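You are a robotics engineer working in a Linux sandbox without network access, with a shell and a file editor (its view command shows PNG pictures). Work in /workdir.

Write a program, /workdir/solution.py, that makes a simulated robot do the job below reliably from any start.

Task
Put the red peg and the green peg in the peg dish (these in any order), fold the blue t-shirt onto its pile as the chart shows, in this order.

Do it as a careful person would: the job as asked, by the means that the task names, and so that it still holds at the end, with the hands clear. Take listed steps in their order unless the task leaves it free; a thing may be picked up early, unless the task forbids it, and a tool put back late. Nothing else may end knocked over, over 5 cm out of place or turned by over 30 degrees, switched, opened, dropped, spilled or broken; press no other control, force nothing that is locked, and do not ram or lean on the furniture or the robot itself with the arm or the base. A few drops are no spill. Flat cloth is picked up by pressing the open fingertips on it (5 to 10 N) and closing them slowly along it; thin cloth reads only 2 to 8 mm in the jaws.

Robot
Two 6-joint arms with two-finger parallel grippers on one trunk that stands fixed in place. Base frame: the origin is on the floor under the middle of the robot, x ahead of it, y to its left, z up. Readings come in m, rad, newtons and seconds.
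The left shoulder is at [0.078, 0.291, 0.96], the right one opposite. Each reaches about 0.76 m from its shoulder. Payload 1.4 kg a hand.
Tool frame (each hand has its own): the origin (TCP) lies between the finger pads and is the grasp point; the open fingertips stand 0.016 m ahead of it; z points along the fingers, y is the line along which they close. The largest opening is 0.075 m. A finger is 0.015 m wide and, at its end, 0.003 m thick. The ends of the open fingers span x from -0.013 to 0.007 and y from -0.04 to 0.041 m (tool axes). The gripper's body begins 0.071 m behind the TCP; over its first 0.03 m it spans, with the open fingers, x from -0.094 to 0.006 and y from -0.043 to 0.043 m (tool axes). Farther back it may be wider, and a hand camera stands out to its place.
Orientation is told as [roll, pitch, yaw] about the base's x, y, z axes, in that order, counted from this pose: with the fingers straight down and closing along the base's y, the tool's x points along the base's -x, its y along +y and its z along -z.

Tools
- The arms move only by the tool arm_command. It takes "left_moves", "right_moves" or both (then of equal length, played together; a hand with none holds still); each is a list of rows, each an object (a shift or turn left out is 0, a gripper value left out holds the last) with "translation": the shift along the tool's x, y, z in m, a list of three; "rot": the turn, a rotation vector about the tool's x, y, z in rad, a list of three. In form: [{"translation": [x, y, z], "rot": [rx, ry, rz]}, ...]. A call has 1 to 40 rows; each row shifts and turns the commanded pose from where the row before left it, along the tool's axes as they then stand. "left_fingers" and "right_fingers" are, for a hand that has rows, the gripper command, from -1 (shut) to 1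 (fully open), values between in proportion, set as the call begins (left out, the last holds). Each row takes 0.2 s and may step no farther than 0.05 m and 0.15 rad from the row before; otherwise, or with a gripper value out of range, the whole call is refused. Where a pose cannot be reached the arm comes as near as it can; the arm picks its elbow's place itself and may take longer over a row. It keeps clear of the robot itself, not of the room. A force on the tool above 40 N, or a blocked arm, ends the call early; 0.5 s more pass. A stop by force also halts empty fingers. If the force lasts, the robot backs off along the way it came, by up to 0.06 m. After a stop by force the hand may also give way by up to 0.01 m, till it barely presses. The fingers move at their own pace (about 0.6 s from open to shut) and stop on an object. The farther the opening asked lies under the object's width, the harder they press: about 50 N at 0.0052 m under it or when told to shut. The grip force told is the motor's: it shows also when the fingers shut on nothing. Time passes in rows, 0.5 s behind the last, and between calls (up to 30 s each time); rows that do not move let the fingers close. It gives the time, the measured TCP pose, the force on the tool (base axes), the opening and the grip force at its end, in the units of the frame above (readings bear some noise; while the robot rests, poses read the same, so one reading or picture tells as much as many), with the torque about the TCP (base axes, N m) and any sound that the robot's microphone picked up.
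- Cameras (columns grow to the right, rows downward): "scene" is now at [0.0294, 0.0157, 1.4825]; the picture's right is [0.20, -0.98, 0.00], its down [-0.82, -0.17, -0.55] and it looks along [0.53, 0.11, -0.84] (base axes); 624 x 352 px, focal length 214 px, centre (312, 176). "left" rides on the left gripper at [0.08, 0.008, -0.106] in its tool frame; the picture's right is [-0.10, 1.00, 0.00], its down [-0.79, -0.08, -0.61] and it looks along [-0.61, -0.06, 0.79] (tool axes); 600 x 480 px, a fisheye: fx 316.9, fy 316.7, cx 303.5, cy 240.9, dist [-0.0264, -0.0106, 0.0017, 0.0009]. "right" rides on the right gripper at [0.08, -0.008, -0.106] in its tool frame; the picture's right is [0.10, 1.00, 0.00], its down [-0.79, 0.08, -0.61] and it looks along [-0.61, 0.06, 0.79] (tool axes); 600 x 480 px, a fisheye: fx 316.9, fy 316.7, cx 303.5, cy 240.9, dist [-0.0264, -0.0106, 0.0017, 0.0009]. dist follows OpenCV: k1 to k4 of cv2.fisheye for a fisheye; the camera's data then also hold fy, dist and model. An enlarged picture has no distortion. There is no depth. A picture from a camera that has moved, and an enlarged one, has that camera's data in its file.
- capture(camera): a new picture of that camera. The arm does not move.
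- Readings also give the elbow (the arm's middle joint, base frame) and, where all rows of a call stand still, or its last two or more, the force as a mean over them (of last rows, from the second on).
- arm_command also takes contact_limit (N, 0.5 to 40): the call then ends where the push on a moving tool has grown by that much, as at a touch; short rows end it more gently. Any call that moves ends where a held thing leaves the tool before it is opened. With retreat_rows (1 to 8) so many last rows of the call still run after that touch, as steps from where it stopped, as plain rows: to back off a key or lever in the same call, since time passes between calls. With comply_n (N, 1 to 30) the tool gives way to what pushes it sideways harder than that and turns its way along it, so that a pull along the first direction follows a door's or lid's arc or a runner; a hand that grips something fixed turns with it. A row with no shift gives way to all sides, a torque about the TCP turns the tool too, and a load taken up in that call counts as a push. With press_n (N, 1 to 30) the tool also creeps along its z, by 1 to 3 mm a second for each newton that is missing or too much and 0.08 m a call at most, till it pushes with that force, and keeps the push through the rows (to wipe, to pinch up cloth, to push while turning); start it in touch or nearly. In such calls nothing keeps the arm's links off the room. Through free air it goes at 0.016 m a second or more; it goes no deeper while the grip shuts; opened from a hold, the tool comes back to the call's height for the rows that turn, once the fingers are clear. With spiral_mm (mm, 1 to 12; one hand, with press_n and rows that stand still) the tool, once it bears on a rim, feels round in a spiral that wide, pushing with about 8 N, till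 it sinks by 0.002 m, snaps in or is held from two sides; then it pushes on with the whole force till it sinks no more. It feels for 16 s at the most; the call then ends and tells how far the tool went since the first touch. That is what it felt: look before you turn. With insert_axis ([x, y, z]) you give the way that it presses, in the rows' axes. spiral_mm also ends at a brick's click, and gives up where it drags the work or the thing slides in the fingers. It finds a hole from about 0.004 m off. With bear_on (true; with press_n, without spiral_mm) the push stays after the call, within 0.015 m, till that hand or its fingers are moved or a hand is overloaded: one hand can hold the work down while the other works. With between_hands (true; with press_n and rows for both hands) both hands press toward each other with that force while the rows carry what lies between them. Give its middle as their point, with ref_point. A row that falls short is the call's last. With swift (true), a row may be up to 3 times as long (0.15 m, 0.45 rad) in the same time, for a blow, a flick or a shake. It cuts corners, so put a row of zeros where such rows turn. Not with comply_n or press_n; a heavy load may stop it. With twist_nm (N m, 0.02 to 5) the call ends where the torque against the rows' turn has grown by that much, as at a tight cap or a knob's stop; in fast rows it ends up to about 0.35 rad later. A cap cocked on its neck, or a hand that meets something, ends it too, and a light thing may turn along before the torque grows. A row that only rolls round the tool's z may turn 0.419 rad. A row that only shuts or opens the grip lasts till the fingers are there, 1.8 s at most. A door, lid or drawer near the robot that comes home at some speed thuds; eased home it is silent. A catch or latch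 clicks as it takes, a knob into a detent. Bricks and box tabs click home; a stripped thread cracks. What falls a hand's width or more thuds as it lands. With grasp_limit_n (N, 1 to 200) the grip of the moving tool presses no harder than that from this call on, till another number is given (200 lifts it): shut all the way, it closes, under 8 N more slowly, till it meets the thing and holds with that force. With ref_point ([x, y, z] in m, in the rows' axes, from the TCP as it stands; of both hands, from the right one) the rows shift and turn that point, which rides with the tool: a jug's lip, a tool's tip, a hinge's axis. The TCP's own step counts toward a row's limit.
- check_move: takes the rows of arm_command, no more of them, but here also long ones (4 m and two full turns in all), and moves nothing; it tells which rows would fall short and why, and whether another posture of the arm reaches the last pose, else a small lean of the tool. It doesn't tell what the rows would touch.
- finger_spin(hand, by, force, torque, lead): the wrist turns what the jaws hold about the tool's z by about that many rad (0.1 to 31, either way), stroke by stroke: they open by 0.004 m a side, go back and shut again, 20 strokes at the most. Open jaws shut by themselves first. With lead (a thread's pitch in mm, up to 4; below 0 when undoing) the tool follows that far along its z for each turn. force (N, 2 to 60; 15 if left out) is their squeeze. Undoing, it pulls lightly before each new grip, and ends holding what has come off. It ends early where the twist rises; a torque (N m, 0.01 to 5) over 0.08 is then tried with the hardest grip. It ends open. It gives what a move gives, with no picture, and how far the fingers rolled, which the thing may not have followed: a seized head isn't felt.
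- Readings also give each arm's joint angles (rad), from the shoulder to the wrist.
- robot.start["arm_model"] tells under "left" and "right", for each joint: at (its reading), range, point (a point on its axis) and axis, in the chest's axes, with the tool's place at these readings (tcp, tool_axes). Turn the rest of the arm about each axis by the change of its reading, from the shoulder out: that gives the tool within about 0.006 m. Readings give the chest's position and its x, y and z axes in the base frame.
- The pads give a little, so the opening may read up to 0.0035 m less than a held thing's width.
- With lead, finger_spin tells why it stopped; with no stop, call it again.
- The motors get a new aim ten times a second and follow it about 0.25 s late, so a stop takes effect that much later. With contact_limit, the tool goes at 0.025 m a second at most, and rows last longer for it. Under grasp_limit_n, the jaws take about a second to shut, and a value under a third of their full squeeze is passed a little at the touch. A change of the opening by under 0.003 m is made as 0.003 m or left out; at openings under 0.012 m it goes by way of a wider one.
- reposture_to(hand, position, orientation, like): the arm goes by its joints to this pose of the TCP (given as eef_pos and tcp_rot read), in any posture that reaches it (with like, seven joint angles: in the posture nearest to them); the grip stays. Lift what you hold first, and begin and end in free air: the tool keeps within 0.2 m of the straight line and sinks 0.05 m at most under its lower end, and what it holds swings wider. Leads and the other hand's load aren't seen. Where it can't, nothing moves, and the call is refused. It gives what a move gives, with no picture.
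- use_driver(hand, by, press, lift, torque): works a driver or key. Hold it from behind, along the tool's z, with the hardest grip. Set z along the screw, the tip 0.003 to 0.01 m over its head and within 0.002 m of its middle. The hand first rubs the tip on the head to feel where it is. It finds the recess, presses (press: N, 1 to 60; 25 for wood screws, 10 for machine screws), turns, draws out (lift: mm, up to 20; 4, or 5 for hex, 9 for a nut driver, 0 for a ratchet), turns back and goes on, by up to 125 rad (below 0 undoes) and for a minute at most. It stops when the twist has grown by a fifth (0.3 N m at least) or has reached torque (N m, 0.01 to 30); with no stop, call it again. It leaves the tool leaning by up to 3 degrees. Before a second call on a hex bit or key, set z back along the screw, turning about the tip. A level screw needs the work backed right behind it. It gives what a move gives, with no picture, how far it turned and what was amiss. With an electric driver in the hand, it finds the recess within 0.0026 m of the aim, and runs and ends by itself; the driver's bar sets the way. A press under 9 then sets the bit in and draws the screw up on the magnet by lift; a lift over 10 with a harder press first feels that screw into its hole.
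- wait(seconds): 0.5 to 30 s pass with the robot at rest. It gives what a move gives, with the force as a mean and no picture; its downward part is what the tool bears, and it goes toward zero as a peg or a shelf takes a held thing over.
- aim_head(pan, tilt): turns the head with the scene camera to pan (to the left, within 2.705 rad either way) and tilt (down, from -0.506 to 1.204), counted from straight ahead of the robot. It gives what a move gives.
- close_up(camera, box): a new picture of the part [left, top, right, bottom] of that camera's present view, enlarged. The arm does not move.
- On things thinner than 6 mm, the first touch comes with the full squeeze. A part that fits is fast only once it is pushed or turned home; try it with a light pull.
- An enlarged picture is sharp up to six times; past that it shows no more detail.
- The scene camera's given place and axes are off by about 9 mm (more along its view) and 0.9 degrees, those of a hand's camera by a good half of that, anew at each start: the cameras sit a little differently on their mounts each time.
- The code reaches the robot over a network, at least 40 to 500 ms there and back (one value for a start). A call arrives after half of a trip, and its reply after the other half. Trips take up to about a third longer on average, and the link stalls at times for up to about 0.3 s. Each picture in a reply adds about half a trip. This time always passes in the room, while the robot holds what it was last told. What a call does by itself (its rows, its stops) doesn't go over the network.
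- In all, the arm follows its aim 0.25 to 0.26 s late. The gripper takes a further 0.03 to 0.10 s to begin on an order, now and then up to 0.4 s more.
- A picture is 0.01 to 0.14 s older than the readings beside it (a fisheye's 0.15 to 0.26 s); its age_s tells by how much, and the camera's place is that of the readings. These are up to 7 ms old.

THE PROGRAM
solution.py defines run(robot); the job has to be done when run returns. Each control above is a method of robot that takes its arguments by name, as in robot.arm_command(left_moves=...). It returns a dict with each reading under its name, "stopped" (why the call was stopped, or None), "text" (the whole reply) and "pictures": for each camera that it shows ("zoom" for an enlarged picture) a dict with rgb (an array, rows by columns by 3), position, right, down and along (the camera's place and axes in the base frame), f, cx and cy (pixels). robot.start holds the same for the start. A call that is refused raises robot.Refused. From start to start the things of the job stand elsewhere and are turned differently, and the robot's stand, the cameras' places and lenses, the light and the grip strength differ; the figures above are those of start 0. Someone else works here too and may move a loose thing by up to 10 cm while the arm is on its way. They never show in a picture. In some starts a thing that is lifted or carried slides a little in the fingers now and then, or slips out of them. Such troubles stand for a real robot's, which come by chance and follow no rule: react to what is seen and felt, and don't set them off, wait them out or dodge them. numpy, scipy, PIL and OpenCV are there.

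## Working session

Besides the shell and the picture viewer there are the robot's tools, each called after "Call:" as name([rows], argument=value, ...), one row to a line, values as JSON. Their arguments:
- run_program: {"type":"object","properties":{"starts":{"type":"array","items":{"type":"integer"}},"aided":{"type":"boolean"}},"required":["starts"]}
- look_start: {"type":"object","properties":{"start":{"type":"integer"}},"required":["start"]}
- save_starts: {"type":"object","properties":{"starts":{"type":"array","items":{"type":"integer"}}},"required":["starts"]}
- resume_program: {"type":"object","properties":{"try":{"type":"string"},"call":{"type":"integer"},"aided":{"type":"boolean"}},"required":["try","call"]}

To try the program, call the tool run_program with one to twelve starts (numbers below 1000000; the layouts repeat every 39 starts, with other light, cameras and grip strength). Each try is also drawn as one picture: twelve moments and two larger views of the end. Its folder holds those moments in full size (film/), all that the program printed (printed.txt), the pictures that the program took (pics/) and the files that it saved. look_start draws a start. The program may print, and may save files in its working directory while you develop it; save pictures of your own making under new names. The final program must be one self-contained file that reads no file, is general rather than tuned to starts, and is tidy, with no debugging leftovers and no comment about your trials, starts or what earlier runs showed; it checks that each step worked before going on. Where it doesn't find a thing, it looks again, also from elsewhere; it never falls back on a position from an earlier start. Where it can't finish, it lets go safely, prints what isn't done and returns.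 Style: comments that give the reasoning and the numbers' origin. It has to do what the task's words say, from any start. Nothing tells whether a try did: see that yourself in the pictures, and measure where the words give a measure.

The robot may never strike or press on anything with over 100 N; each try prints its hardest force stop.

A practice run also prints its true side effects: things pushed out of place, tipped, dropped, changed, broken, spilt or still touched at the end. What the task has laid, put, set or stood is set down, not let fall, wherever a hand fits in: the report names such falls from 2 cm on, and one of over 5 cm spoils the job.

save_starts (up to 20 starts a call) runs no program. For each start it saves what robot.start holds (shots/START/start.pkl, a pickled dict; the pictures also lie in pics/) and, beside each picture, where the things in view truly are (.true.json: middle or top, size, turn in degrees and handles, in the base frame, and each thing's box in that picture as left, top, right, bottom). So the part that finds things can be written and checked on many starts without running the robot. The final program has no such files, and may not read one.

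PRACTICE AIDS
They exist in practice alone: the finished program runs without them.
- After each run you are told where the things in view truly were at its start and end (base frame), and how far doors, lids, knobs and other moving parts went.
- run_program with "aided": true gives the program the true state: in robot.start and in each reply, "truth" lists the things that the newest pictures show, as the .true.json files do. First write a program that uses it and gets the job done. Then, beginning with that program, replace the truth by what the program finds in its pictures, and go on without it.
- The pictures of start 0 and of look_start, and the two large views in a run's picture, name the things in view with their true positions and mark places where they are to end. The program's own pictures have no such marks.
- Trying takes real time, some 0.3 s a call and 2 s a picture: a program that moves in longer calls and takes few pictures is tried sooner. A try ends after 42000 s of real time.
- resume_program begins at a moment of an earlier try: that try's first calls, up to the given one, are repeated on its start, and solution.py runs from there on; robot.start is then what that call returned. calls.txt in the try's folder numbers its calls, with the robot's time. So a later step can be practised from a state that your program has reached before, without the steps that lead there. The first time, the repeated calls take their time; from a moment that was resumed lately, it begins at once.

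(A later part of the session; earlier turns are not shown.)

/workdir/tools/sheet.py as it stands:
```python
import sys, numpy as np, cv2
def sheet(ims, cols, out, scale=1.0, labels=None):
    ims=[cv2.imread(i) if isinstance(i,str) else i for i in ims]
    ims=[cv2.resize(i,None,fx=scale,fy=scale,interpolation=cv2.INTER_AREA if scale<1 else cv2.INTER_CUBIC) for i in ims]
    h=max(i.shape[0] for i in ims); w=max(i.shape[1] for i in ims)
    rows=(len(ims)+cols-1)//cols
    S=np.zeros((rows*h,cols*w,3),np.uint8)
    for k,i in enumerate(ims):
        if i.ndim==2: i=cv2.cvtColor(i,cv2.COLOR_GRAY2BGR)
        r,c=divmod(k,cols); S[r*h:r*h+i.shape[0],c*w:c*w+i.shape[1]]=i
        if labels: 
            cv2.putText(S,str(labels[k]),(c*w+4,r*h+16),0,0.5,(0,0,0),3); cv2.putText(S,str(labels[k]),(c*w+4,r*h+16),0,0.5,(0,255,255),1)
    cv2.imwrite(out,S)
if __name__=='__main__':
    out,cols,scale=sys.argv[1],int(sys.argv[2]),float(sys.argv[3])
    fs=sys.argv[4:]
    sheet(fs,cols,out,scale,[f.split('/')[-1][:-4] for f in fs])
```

```bash
cd /workdir && d=runs/024_start19/pics; ls $d | grep png | sed -n '24,62p' | tr '\n' ' '; sed -n '/^ 26 /,/^ 43 /p' runs/024_start19/log.txt | grep -v "capture\|mount\|lag" | cut -c1-330; rm -f view/a.png; python tools/sheet.py view/a.png 4 0.54 $(ls $d/*.png | awk -F/ '{n=substr($NF,1,3)+0; if (n>=171 && n<=187) print}' | grep -v "scene\|zoom")
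```

```text
182_right.png 185_left.png 186_right.png 188_zoom.png 190_right.png 192_left.png 195_right.png 196_left.png 200_zoom.png 201_left.png 202_right.png 206_left.png 207_right.png 210_zoom.png 214_left.png 215_right.png 218_zoom.png 220_right.png 225_right.png 228_left.png 229_right.png 232_zoom.png 234_right.png 237_right.png 239_scene.png 240_zoom.png 242_zoom.png 244_left.png 247_left.png 251_scene.png 252_zoom.png 257_right.png  26 t=None cpu 0.0 real 2 close_up camera=scene box=[186, 130, 436, 266]
   # TRUE seen {'own_corners': [[0.33, 0.22, 0.748], [0.516, 0.224, 0.743], [0.593, -0.111, 0.741], [0.408, -0.124, 0.75]], 'neck': [0.358, -0.201, 0.742], 'lies_open': 0.73, 'top_z': 0.764, 'size': None, 'centre': [0.388, -0.004, 0.745], 'yaw': None} tips [0.162 0.472 1.028] [ 0.159 -0.469  1.031]
   # lie: misfit 0.005 area 0.1124 flat True hem 0 turn -2.4637 straight 0.394 folds [0.106 0.095] neat True
   # transit fault -0.0
 27 t=195.5 cpu 0.3 real 7 arm_command left_moves=10 left_fingers=0.07 right_moves=10 right_fingers=0.07 swift=True
      l p=[0.524 0.198 0.833] F=[-7.0, 2.4, -0.9] w=0.0403
      r p=[ 0.579 -0.092  0.835] F=[6.2, 2.9, 1.1] w=0.0403
   # shift [-0.013  0.   ] misfit 0.0186
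   # hover 0 [0.524 0.196] closing -2.4637 tilt 0.0
   # shift [-0.01   0.005] misfit 0.0145
   # hover 1 [ 0.59  -0.106] closing 87.5363 tilt 0.375
   # press fault 0.001
 30 t=199.0 cpu 0.1 real 26 arm_command left_moves=9 right_moves=9
      l p=[0.514 0.199 0.758] F=[-1.9, 0.7, 5.9] w=0.0403
      r p=[ 0.568 -0.097  0.758] F=[-0.5, 0.7, 5.2] w=0.0403
 31 t=200.8 cpu 0.0 real 39 arm_command left_moves=3 left_fingers=-1.0 right_moves=3 right_fingers=-1.0
      l p=[0.51  0.2   0.758] F=[-1.8, 0.7, 7.5] w=0.0022
      r p=[ 0.567 -0.095  0.757] F=[1.7, 1.3, 6.4] w=0.0037
   # lead fault 0.0001
 34 t=204.3 cpu 0.1 real 68 arm_command left_moves=10 right_moves=10
      l p=[0.425 0.206 0.774] F=[1.3, -0.5, 0.5] w=0.0022
      r p=[ 0.336 -0.084  0.773] F=[0.9, 1.1, 0.4] w=0.0037
 35 t=None cpu 0.0 real 8 close_up camera=scene box=[184, 129, 404, 253]
   # TRUE folded {'own_corners': [[0.341, 0.226, 0.747], [0.434, 0.232, 0.757], [0.363, -0.086, 0.765], [0.408, -0.117, 0.755]], 'neck': [0.359, -0.195, 0.742], 'lies_open': 0.48, 'top_z': 0.781, 'size': None, 'centre': [0.36, 0.003, 0.748], 'yaw': None} tips [0.43  0.206 0.759] [ 0.345 -0.084  0.76 ]
 38 t=206.7 cpu 0.0 real 29 arm_command left_moves=3 left_fingers=0.07 right_moves=3 right_fingers=0.07
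      l p=[0.425 0.205 0.774] F=[0.0, 0.6, 0.9] w=0.0403
      r p=[ 0.335 -0.084  0.773] F=[0.8, -0.2, 0.6] w=0.04
   # lead fault 0.0007
 39 t=207.9 cpu 0.0 real 16 arm_command left_moves=2 right_moves=2
      l p=[0.432 0.206 0.829] F=[-0.7, 0.5, -1.7] w=0.0403
      r p=[ 0.337 -0.079  0.825] F=[1.3, 0.2, -2.4] w=0.04
   # transit fault -0.0
 42 t=211.2 cpu 0.0 real 5 arm_command left_moves=9 right_moves=9 swift=True
      l p=[0.16  0.465 1.042] F=[-0.8, 0.1, -2.1] w=0.0403
      r p=[ 0.161 -0.467  1.043] F=[0.8, 0.9, -2.2] w=0.04
 43 t=None cpu 0.0 real 1 close_up camera=scene box=[186, 130, 436, 266]
```

View /workdir/view/a.png

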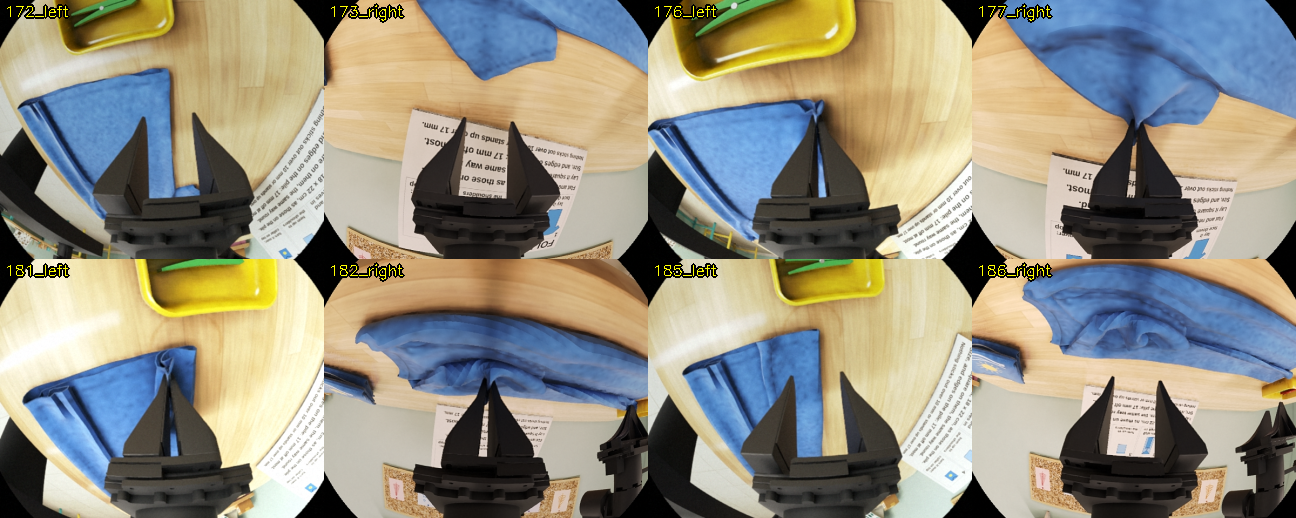

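```bash
cd /workdir; ls; ls p tools; wc -l p/*.py; cat p/a_head.py p/e_arms.py
```

```text
build.sh
e.py
e1.py
e2.py
e3.py
e4.py
emu.sh
old
p
pics
rep.sh
runs
shots
sim
solution.py
src
start0
tools
view
p:
a_head.py
b_kin.py
c_plan.py
d_see.py
e_arms.py
f_pegs.py
f_push.py
g_cloth.py
h_spread.py
i_fold.py

tools:
coll.py
dev.py
dry.py
fake.py
gapfit.py
gapfit2.py
held.py
lies.py
load.py
mklay.py
prog.py
sheet.py
stiff.py
   53 p/a_head.py
   92 p/b_kin.py
  171 p/c_plan.py
  230 p/d_see.py
  183 p/e_arms.py
  135 p/f_pegs.py
  208 p/f_push.py
  144 p/g_cloth.py
  251 p/h_spread.py
  128 p/i_fold.py
 1595 total
"""Put two pegs in their dish, then fold a crumpled t-shirt onto its pile."""
import contextlib
import itertools

import cv2
import numpy as np
from scipy import ndimage
from scipy.spatial.transform import Rotation

TABLE = 0.74                       # height of the table top, m
UP = np.array([0.0, 0.0, 1.0])
HANDS = ('left', 'right')
LEFT, RIGHT = 0, 1


class Trouble(Exception):
    """A step that could not be done."""


def length(v):
    return np.sqrt(np.einsum('...i,...i', v, v))


def unit(v):
    return v / (length(v)[..., None] + 1e-12)


def heading(angle):
    return np.stack([np.cos(angle), np.sin(angle)], -1)


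def bearing(v):
    return np.arctan2(v[..., 1], v[..., 0])


def across(v):
    """The level vector v turned a quarter to the left."""
    return np.stack([-v[..., 1], v[..., 0]], -1)


def beyond(values):
    return np.maximum(values, 0)


def wrap(angle, period=2 * np.pi):
    return (angle + period / 2) % period - period / 2


def at_height(xy, z):
    xy = np.asarray(xy)[..., :2]
    return np.concatenate([xy, np.broadcast_to(z, xy.shape[:-1])[..., None]], -1)


# ---------------------------------------------------------------- the robot
# Each joint trails its command by LAG_BIAS +- LAG_FRICTION (rad), by the way it last turned.
LAG_BIAS = np.array([0.0, 0.003, -0.005, 0.004, -0.001, 0.0])
LAG_FRICTION = np.array([0.004, 0.012, 0.011, 0.008, 0.006, 0.006])
PARK = np.array([inverse(hand, np.array([0.162, 0.473 * SIDE[hand], 1.024]),
                         tool_axes(1.05 * SIDE[hand], 0.2)) for hand in BOTH])


class Body:
    """Arms and cameras: plays joint paths as rows, and takes pictures."""

    def __init__(self, robot):
        self.robot, self.reading, self.room = robot, robot.start, Room()
        self.aim = self.joints()              # what the arms were last told
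        self.mounts = ([], [])                # measured errors of the hand cameras' places
        self.offsets = ([np.zeros(2)], [np.zeros(2)])   # where a hand found things, less where the head did
        self.pinched = [DOWN, DOWN]           # tool axes in which the held cloth lies untwisted
        for hand in BOTH:
            self._correct_mount(hand, View(robot.start['pictures'][HANDS[hand]]))

    def pose(self, hand):
        axes = Rotation.from_euler('xyz', self.reading[HANDS[hand] + '_tcp_rot']).as_matrix() @ DOWN
        return self.reading[HANDS[hand] + '_eef_pos'] + TIP * axes[:, 2], axes

    def joints(self):
        return np.array([inverse(hand, *self.pose(hand)) for hand in BOTH])

    def tip(self, hand):
        return self.pose(hand)[0]

    def offset(self, hand):
        """Where this hand finds things, less where the head sees them."""
        return np.median(self.offsets[hand][-5:], 0)

    def opening(self, hand):
        return self.reading[HANDS[hand] + '_gripper_width']

    def force(self, hand):
        return np.array(self.reading[HANDS[hand] + '_contact_force'])

    def _send(self, path, hands, opening, **options):
        call = {}
        for hand in hands:
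            tip, axes, _ = forward(hand, np.vstack([self.aim[hand], path[:, hand]]))
            back = np.swapaxes(axes[:-1], 1, 2)
            shifts = (back @ np.diff(tip - TIP * axes[..., 2], axis=0)[..., None])[..., 0]
            turns = Rotation.from_matrix(back @ axes[1:]).as_rotvec()
            call[HANDS[hand] + '_moves'] = [{'translation': shift, 'rot': turn} for shift, turn
                                            in zip(shifts.tolist(), turns.tolist())]
            if opening is not None:
                call[HANDS[hand] + '_fingers'] = float(2 * opening / FULL_OPENING - 1)
        self.reading = self.robot.arm_command(**call, **options)
        # After a stop the robot counts on from where the arms are.
        done = not self.reading['stopped']
        self.aim[hands] = (path[-1] if done else self.joints())[hands]
        for hand in [hand for hand in hands if f'{HANDS[hand]} hand out of reach' in self.reading['text']]:
            self._settle(hand)
            done = False
        return done

    def _settle(self, hand):
        """Make the present pose the commanded one, which is unknown after rows that fell short."""
        self.aim[hand], name = self.joints()[hand], HANDS[hand]
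        with contextlib.suppress(self.robot.Refused):
            self.reading = self.robot.reposture_to(hand=name, position=self.reading[name + '_eef_pos'],
                                                   orientation=self.reading[name + '_tcp_rot'])

    def play(self, path, hands, speed=0.24, opening=None, **options):
        """Follow a joint path from where the arms are, at one speed or one for each of its legs.

        False if a stop ended it.
        """
        hands, path = list(hands), np.array(path)
        path[1:] += LAG_BIAS + LAG_FRICTION * np.tanh(np.diff(path, axis=0) / 0.008)
        path[0] = self.aim
        knots = np.arange(len(path))
        fine = np.linspace(0, knots[-1], 8 * knots[-1] + 1)

        def along(where):
            return np.apply_along_axis(lambda q: np.interp(where, knots, q), 0, path)

        tip, axes, _ = forward(np.array(hands), along(fine)[:, hands])
        # A row lasts 0.2 s, and may shift 0.05 m and turn 0.15 rad, or three times that if swift.
        swift = np.max(speed) > 0.245
        shift = length(np.diff(tip - TIP * axes[..., 2], axis=0))
        shift /= 0.2 * np.repeat(speed * np.ones(knots[-1]), 8)[:, None]
        turn = length(np.diff(axes, axis=0).reshape(len(fine) - 1, -1, 9)) / np.sqrt(2)
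        rows = np.r_[0, np.cumsum(np.maximum(shift, turn / (0.3 if swift else 0.14)).max(1) + 1e-6)]
        path = along(np.interp(np.linspace(0, rows[-1], int(rows[-1]) + 2)[1:], rows, fine))
        if swift:
            options['swift'] = True
        return all(self._send(path[k:k + 40], hands, opening, **options)
                   for k in range(0, len(path), 40))

    def fingers(self, hands, opening, **options):
        """Open or shut the jaws. Rows that creep by a hair take less time than one that stands still."""
        self._send(self.aim + 0.0004 * np.array([1, -1, 0])[:, None, None], list(hands), opening, **options)

    def lead(self, tracks, twist=0.1, turns=None, **options):
        """Lead the tips through {hand: points}; twist tells how firmly they keep their axes."""
        path, fault = plan_carry(self.room, self.joints(), tracks, turns, twist)
        note('lead fault', fault)  #dev
        return self.play(path, tracks, **options)

    def press(self, targets, force, opening=None):
        """Bring the tips down to {hand: point} and push on what is there with about that force.

        The soft arm is commanded past the point; where the surface proves to be lower than
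        reckoned, the force falls short and the push is renewed from where the hand has got to.
        """
        tracks = {hand: point + np.outer([0.025, 0.012, 0], UP) for hand, point in targets.items()}
        path, fault = plan_carry(self.room, self.joints(), tracks, twist=0.1)
        note('press fault', fault)  #dev
        hands, speed = list(targets), [0.2, 0.1, 0.04, 0.05]        # a faster touch is a knock
        for _ in range(3):
            pushed = [pressing(hand, path[-1, hand], force) for hand in BOTH]
            self.play([*path, pushed], hands, speed, opening)
            hands = [hand for hand in hands if not 0.75 * force < self.force(hand)[2] < force + 6]
            if not hands:
                break
            path, speed = self.joints()[None], 0.05

    def transit(self, goals, speed=0.45, **options):
        """Go to joint goals {hand: q} through free air."""
        path, fault = plan_transit(self.room, self.joints(), goals)
        note('transit fault', fault)  #dev
        if fault > 2 * MARGIN:
            raise Trouble('no free way for the arms')
        return self.play(path, goals, speed, **options)

    def park(self, hands=BOTH, **options):
        """Take the hands out of the scene camera's view."""
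        away = {hand: PARK[hand] for hand in hands if np.abs(self.aim[hand] - PARK[hand]).max() > 0.1}
        if away:
            self.transit(away, **options)

    def scene(self, region=None):
        """A picture from the head, enlarged to some points on the table if they are given."""
        if region is None:
            self.wide = View(self.robot.capture(camera='scene')['pictures']['scene'])
            return self.wide
        pixels, size = self.wide.pixels(at_height(region, TABLE)), self.wide.rgb.shape[1::-1]
        box = np.clip([pixels.min(0), pixels.max(0)], 0, size).astype(int)
        return View(self.robot.close_up(camera='scene', box=box.ravel().tolist())['pictures']['zoom'])

    def hand_view(self, hand):
        """A picture from a hand, in which places compare well with that hand's readings."""
        picture = self.robot.capture(camera=HANDS[hand])['pictures'][HANDS[hand]]
        return self._correct_mount(hand, View(picture))

    def _correct_mount(self, hand, view):
        """Shift the camera so that it sees the two fingertips where they are."""
        tip, axes = self.pose(hand)
        dark = (view.light < np.log(75)) & ~view.blue
        labels = cv2.connectedComponents(cv2.medianBlur(dark.astype(np.uint8), 5))[1]
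        column, row = view.pixels(tip - 0.096 * axes[:, 2]).astype(int)
        gripper = dark & (labels == np.bincount(labels[row - 30:row, column - 40:column + 40].ravel(),
                                                dark[row - 30:row, column - 40:column + 40].ravel()).argmax())
        view.hidden = cv2.dilate((gripper | (view.light < np.log(16))).astype(np.uint8), np.ones((9, 9))) > 0
        half = self.opening(hand) / 2 + 0.0015
        tips = tip + np.array([[0.005, -half, 0], [0.005, half, 0]]) @ axes.T
        expected, seen = view.pixels(tips), []
        for column, row in expected.astype(int):
            rows, columns = np.nonzero(gripper[row - 45:row + 40, column - 35:column + 35])
            if len(rows) and 0 < rows.min() and np.count_nonzero(rows < rows.min() + 8) < 90:
                seen.append([column - 35 + columns[rows < rows.min() + 3].mean(), row - 45 + rows.min()])
        if half > 0.018 and len(seen) == 2 and length(np.diff(seen - expected, axis=0)[0]) < 16:
            rays = view.rays(seen)
            off_ray = np.eye(3) - rays[:, :, None] * rays[:, None, :]
            self.mounts[hand].append(axes.T @ np.linalg.solve(
                off_ray.sum(0) + 0.02 * np.eye(3), np.einsum('kij,kj', off_ray, tips - view.position)))
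            note('mount', hand, self.mounts[hand][-1] * 1000)  #dev
        if self.mounts[hand]:
            view.position += axes @ np.median(self.mounts[hand], 0)
        return view


def shifted(hand, q, by):
    """The joints for the pose of q moved by a vector."""
    tip, axes, _ = forward(hand, q)
    return inverse(hand, tip + by, axes)
```

```bash
cd /workdir; cat p/g_cloth.py p/i_fold.py
```

```text
# ---------------------------------------------------------------- handling cloth
PINCH_OPENING, PINCH_FORCE = 0.04, 6.0    # the ridge between the jaws is half the opening high
PINCH_TILT = 0.45                         # fingers that lean more slide over the cloth
PINCH_REACH = 0.565                       # from the waist, with that tilt
HOVER = 0.07                              # fingertips pass over any fold at this height


class Slip(Trouble):
    """The cloth was not caught, has left the fingers, or does not lie as it should."""


def within(cloth, tip, least=0.022):
    """The point nearest to a tip of the cloth at which both fingertips are on it."""
    inner = MAP_POINTS[grown(cloth, -0.014)]
    gaps = length(inner - tip)
    return inner[np.argmin(np.where(gaps > least, gaps, 1))]


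def chord(cloth, point, direction):
    """The first and the last place at which a line through a point lies on the cloth."""
    line = point + np.arange(-0.5, 0.5, CELL / 2)[:, None] * direction
    line = line[sample(cloth.astype(float), line) > 0.5]
    if not len(line):
        raise Slip('the shirt does not lie as it should')
    return line[[0, -1]]


def seen_shift(view, cloth, point, guess, level):
    """How far the cloth round a point lies, in a hand's view, from where a map has it."""
    near = CELL * np.stack(np.mgrid[-32:33, -32:33], -1)
    around = point + guess + CELL * np.stack(np.mgrid[-50:51, -50:51], -1)
    shape = sample(cloth.astype(float), point + near)
    weight = np.exp(-(length(near) / 0.045) ** 2)
    blue = sample(cloth_map(view, level).astype(float), around)
    known = view.on_level(level, ~view.hidden, points=around)[0]
    misfit = sum(cv2.matchTemplate(a.astype(np.float32), b.astype(np.float32), cv2.TM_CCORR)
                 for a, b in ((known * blue, weight * (1 - shape)), (known * (1 - blue), weight * shape)))
    shifts = CELL * np.stack(np.mgrid[-18:19, -18:19], -1)
    misfit = misfit / weight.sum() + 20 * length(shifts) ** 2       # along a straight edge, stay
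    note('shift', guess + shifts.reshape(-1, 2)[np.argmin(misfit)], 'misfit', misfit.min())  #dev
    return guess + shifts.reshape(-1, 2)[np.argmin(misfit)]


def hover(body, cloth, picks, level, height=HOVER, tilt=PINCH_TILT, later=(None, None)):
    """Hold the hands over {hand: (point of a map, direction of the jaws' travel, slack of that)}.

    Each hand's camera then tells where that hand has the point, which is added to its offsets.
    Returns the places at which the hands touch the table there.
    """
    options = [(np.zeros(1), q[None]) for q in body.joints()]
    for hand, (point, closing, slack) in picks.items():
        options[hand] = grips(body.room, hand, at_height(point + body.offset(hand), level - 0.003),
                              closing, slack, tilt, later[hand])
    poses = best_pair(*options)[1]
    if poses is None:
        raise Slip('the cloth is out of reach')
    body.transit({hand: shifted(hand, poses[hand], height * UP) for hand in picks}, opening=PINCH_OPENING)
    places = {}
    for hand, (point, _, _) in picks.items():
        guess = body.offset(hand)
        body.offsets[hand].append(seen_shift(body.hand_view(hand), cloth, point, guess, level))
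        tip, body.pinched[hand], _ = forward(hand, poses[hand])
        places[hand] = tip + at_height(body.offsets[hand][-1] - guess, 0.0)
        note('hover', hand, point, 'closing', np.degrees(bearing(body.pinched[hand][:, 1])), 'tilt', np.arccos(-body.pinched[hand][2, 2]))  #dev
    return places


def pinch(body, cloth, picks, level=TABLE + 0.003, later=(None, None)):
    """Pinch the cloth up at some picks. Returns the points of the map that the hands have come to."""
    body.press(hover(body, cloth, picks, level, later=later), PINCH_FORCE)
    body.fingers(picks, 0.0)
    peek(body, picks)  #dev
    check_hold(body, picks)
    return {hand: body.tip(hand)[:2] - body.offsets[hand][-1] for hand in picks}


def holds(body, hand):
    """Shut jaws read nothing, and one fold of the shirt 0.002 m."""
    return 0.001 < body.opening(hand) < 0.025


def check_hold(body, hands):
    if not all(holds(body, hand) for hand in hands):
        raise Slip('the cloth is not in the fingers')


def carry(body, stops, speed=0.35, leans=None, swing=True):
    """Lead the held cloth through {hand: points}; the hands tilt as their reach requires.

    Two hands swing round their middle, and turn with the line between them. leans tells for
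    each stop which way, and by how many rad, the wrists are to go ahead of the fingers.
    """
    hands = sorted(stops)
    knots = np.stack([np.vstack([body.tip(hand), stops[hand]]) for hand in hands], 1)
    middle, half = knots.mean(1), knots[:, 0] - knots.mean(1)
    values = np.c_[middle, length(half[:, :2]), np.unwrap(bearing(half)), half[:, 2],
                   np.zeros((len(knots), 2)) if leans is None else np.vstack([np.zeros(2), leans])]
    fine = np.linspace(0, len(knots) - 1, 4 * len(knots) - 3)[1:]
    steps = np.stack([np.interp(fine, np.arange(len(knots)), column) for column in values.T], -1)
    half = at_height(steps[:, 3:4] * heading(steps[:, 4]), steps[:, 5])
    turns, axes = swing * (steps[:, 4] - values[0, 4]), {}
    for hand in hands:
        axes[hand] = np.array([leaned(turned(body.pinched[hand], turn), lean) for turn, lean in zip(turns, steps[:, 6:])])
        body.pinched[hand] = turned(body.pinched[hand], turns[-1])
    body.lead({hand: steps[:, :3] + sign * half for hand, sign in zip(hands, (1, -1))},
              0.012 if leans is None else 0.03, axes, speed=speed)
    check_hold(body, hands)


def let_go(body, hands, wipe=(0.0, 0.0)):
    """Open the fingers and draw them out of the ridge; a wipe along the table lays that over."""
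    body.fingers(hands, PINCH_OPENING)
    body.lead({hand: body.tip(hand) + at_height([wipe, wipe], [0.004, 0.05]) for hand in hands})
    peek(body, hands)  #dev


def spread_of(body):
    return length(body.tip(LEFT) - body.tip(RIGHT))


def abreast(middle, way, spread):
    """Places of the two hands, some way apart, that go side by side along a way toward the robot."""
    return {hand: middle - SIDE[hand] * spread / 2 * across(way) for hand in BOTH}


def lift(body, places, height):
    """Lift the shirt clear of the table, and bring the hands to {hand: place} at a height."""
    clear = max(TABLE + 0.18, *(body.tip(hand)[2] for hand in places))
    carry(body, {hand: [at_height(body.tip(hand), clear), at_height(place, TABLE + height)]
                 for hand, place in places.items()}, speed=0.4)


def lay(body, ends, way, hung, laid, lowest=0.018, first=()):
    """Lay some length of the hanging shirt down while the hands go along a way to {hand: place}.

    The face that looks along the way goes down. The hands run ahead of the cloth at first, so
    that it leaves the table at 60 degrees and is drawn out flat. Each stop, also of those that
    come first, is a distance from the end and a height.
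    """
    stops = [*first, (laid, hung + 0.01), (laid - 0.025, hung - 0.03), (0.23 * laid, hung - 0.49 * laid), (0.0, hung - 0.92 * laid)]
    carry(body, {hand: [at_height(end - back * way, TABLE + max(height, lowest)) for back, height in stops]
                 for hand, end in ends.items()}, speed=0.3)


# ---------------------------------------------------------------- folding the shirt
INSET = 0.017           # pinches lie this far inside an edge, so that both fingertips are on the cloth


def fold_over(body, ways, thickness):
    """Carry what the hands hold over an arc, by {hand: vector}, and let it go on cloth of some thickness.

    The fingers trail, which helps the held edge to turn over.
    """
    arc = np.array([[0.04, 0, 0.5], [0.16, 0, 0.9], [0.4, 0, 1], [0.7, 0.3, 0.95], [0.92, 0.7, 0.5], [1, 1, 0]])
    stops = {hand: at_height(body.tip(hand)[:2] + arc[:, :1] * way,
                             TABLE + 0.005 + arc[:, 1:] @ [thickness, np.clip(0.35 * length(way), 0.04, 0.13)])
             for hand, way in ways.items()}
    carry(body, stops, 0.2, np.outer(np.linspace(0.05, 0.3, len(arc)), unit(ways[LEFT])), swing=False)
    look(body, 'folded'); peek(body, BOTH)  #dev
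    let_go(body, BOTH)
    body.park()


def fold_far_side(body, lie):
    """Fold the far side in by its hem corner and its sleeve, as far out on that as the hand reaches."""
    sleeve_hand = 1 - lie.hem_hand
    corner = chord(lie.cloth, lie.at(0.12, 0.2), lie.up)[0] + 0.022 * lie.up
    corner = chord(lie.cloth, corner, lie.out)[1] - INSET * lie.out
    spots = [lie.at(out, up) for out, up in np.linspace([0.245, 0.305], [0.18, 0.335], 8)]
    spots = [within(lie.cloth, spot, 0.02 * (k == 0)) for k, spot in enumerate(spots)]
    sleeve = next((spot for spot in spots if length(spot + body.offset(sleeve_hand) - WAIST[sleeve_hand, :2]) < PINCH_REACH), spots[-1])
    points = pinch(body, lie.cloth, {lie.hem_hand: (corner, bearing(lie.out), 0.4), sleeve_hand: (sleeve, bearing(lie.up), 1.0)})
    # The bend at the fold and that under the fingers take up some of the flap.
    bends = {lie.hem_hand: 0.028, sleeve_hand: 0.015}
    fold_over(body, {hand: (bends[hand] - 2 * ((point - lie.fold) @ lie.inward - FOLDED_WIDTH)) * lie.inward
                     for hand, point in points.items()}, 0.012)


def lower_corners(cloth, up):
    """Picks at the two corners of the end opposite to up, the one nearer to the robot first,
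    each with the side on which it lies; then the way up, the width and the length."""
    middle, up, wide, long = box_of(cloth, up)
    aside = across(up) * np.sign(across(up) @ middle)
    sides = chord(cloth, middle - (long / 2 - 0.035) * up, aside) + np.outer([INSET, -INSET], aside)
    corners = [chord(cloth, side, up)[0] + INSET * up for side in sides]
    note('box', middle, np.degrees(bearing(up)), 'size', wide, long, 'fill', area(cloth) / wide / long, 'widths', np.array([length(np.diff(chord(cloth, middle + a * long * up, aside), axis=0))[0] for a in (-0.42, -0.2, 0, 0.2, 0.38)]))  #dev
    return corners, np.sign(across(up) @ aside) * np.array([-1, 1]), middle, up, wide, long


def fold_hem_up(body, stage, lie):
    """Fold the hem of the strip up to the shoulders; the hand that has to reach across takes the near corner."""
    cloth = stage.shirt(0.008)
    corners, sides, middle, up, wide, long = lower_corners(cloth, lie.up)
    if abs(wide - FOLDED_WIDTH) > TOLERANCE or abs(long - SHIRT_LENGTH) > 2 * TOLERANCE:
        raise Slip('the sides are not folded in neatly')
    hands = (1 - lie.hem_hand, lie.hem_hand)
    points = pinch(body, cloth, {hand: (corner, bearing(up) - 0.6 * side, 0.4) for hand, corner, side in zip(hands, corners, sides)},
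                   TABLE + 0.006)
    # The next pinch draws some of the upper half round the fold, so that is made 0.01 m too near the neck.
    fold = long / 2 - (FOLDED_LENGTH - 0.01)
    fold_over(body, {hand: (2 * (fold - (points[hand] - middle) @ up) - 0.03) * up + 0.004 * side * across(up)
                     for hand, side in zip(hands, sides)}, 0.022)
    return up


def fetch_pile(stage, package):
    """Draw the pile to where both hands reach all its corners, as near to its own place as can be."""
    pile, free = stage.pile, np.minimum(distance_to(package | stage.dish.map | stage.table.chart), stage.table.depth + 0.05)

    def cost(middle, angle):
        gap = sample(free, placed(pile.border[::4], middle, angle)).min(-1)
        total = (0.05 * pile.from_home(middle, angle) + beyond(middle[..., 0] - pile.home[0][0] - 0.02)
                 + beyond(0.035 - gap) + 3 * beyond(0.012 - gap))
        for hand in BOTH:
            far, near = np.moveaxis(placed(np.array([[0.125, 0.075], [-0.095, 0.075]]) * [1, SIDE[hand]], middle, angle), -2, 0)
            total += (0.4 * beyond(length(far - WAIST[hand, :2]) - 0.64) + 0.4 * beyond(length(near - WAIST[hand, :2]) - 0.52)
                      + beyond(0.3 - near[..., 0]))
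        return total

    pile.drag(cost)


def put_on_pile(body, stage, up):
    """Hang the folded shirt up by its fold and lay it on the pile from the collar on, which turns it over."""
    pile = stage.pile
    cloth = stage.shirt(0.012)
    corners, sides, middle, up, wide, long = lower_corners(cloth, up)
    if abs(wide - FOLDED_WIDTH) > TOLERANCE or abs(long - FOLDED_LENGTH) > 1.5 * TOLERANCE:
        raise Slip('the hem is not folded up neatly')
    fetch_pile(stage, cloth)
    collar, cloth = heading(pile.angle), cloth | pile.map
    del body.room.blocks['pile']
    # The corner on the left of the way up ends on the right of the way to the collar.
    hands = [RIGHT if side > 0 else LEFT for side in sides]
    spots = {hand: pile.middle - (FOLDED_LENGTH / 2 - 0.016) * collar + SIDE[hand] * (wide / 2 - INSET) * across(collar) for hand in BOTH}
    hover(body, cloth, {hand: (spots[hand], pile.angle, 0.7) for hand in BOTH}, PILE_TOP - 0.012, 0.05, 0.85)
    shifts = [offsets[-1] for offsets in body.offsets]
    points = pinch(body, cloth, {hand: (corner, bearing(up) - 0.25 * side, 0.55) for hand, corner, side in zip(hands, corners, sides)},
                   TABLE + 0.012, [(at_height(spots[hand], PILE_TOP), pile.angle + np.pi - bearing(up)) for hand in BOTH])
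    note('fold reads', body.opening(LEFT), body.opening(RIGHT))  #dev
    hung = long - INSET + 0.008
    ends = {hand: pile.middle + shifts[hand] - (FOLDED_LENGTH / 2 - 0.016) * collar
            + (0.004 * SIDE[hand] - (points[hand] - middle) @ across(up)) * across(collar) for hand in BOTH}
    carry(body, {hand: [at_height(points[hand] + body.offsets[hand][-1] + 0.03 * up, TABLE + 0.1),
                        at_height(points[hand] + body.offsets[hand][-1] + 0.14 * up, PILE_TOP + hung + 0.02),
                        at_height(ends[hand] + (hung + 0.015) * collar, PILE_TOP + hung + 0.03)] for hand in BOTH}, 0.2)
    look(body, 'package hung'); peek(body, BOTH)  #dev
    stops = np.array([[hung + 0.01, hung + 0.005, 0], [hung - 0.015, hung - 0.025, 0], [0.055, 0.5 * hung - 0.015, 0.1],
                      [0.012, 0.03, 0.35], [0.0, 0.014, 0.4]])
    carry(body, {hand: at_height(ends[hand] + stops[:, :1] * collar, PILE_TOP + stops[:, 1]) for hand in BOTH},
          0.15, -stops[:, 2:] * collar)
    look(body, 'package laid'); peek(body, BOTH)  #dev
    let_go(body, BOTH, -0.012 * collar)
    pile.top = PILE_TOP + 0.025
    body.room.put('pile', pile.map, pile.top)
    body.park()
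    body.scene(pile.middle + 0.17 * heading(np.arange(8) * np.pi / 4)); tell(body, 'ON PILE'); note('pile was', pile.middle, np.degrees(pile.angle))  #dev


def fold_shirt(body, stage):
    for _ in range(3):
        stage.clear()
        lie = spread_out(body, stage)
        try:
            fold_far_side(body, lie)
            return put_on_pile(body, stage, fold_hem_up(body, stage, lie))
        except Slip as slip:
            note('SLIP', slip)  #dev
            put_down(body, stage)
    raise Trouble('the shirt is not folded')
```

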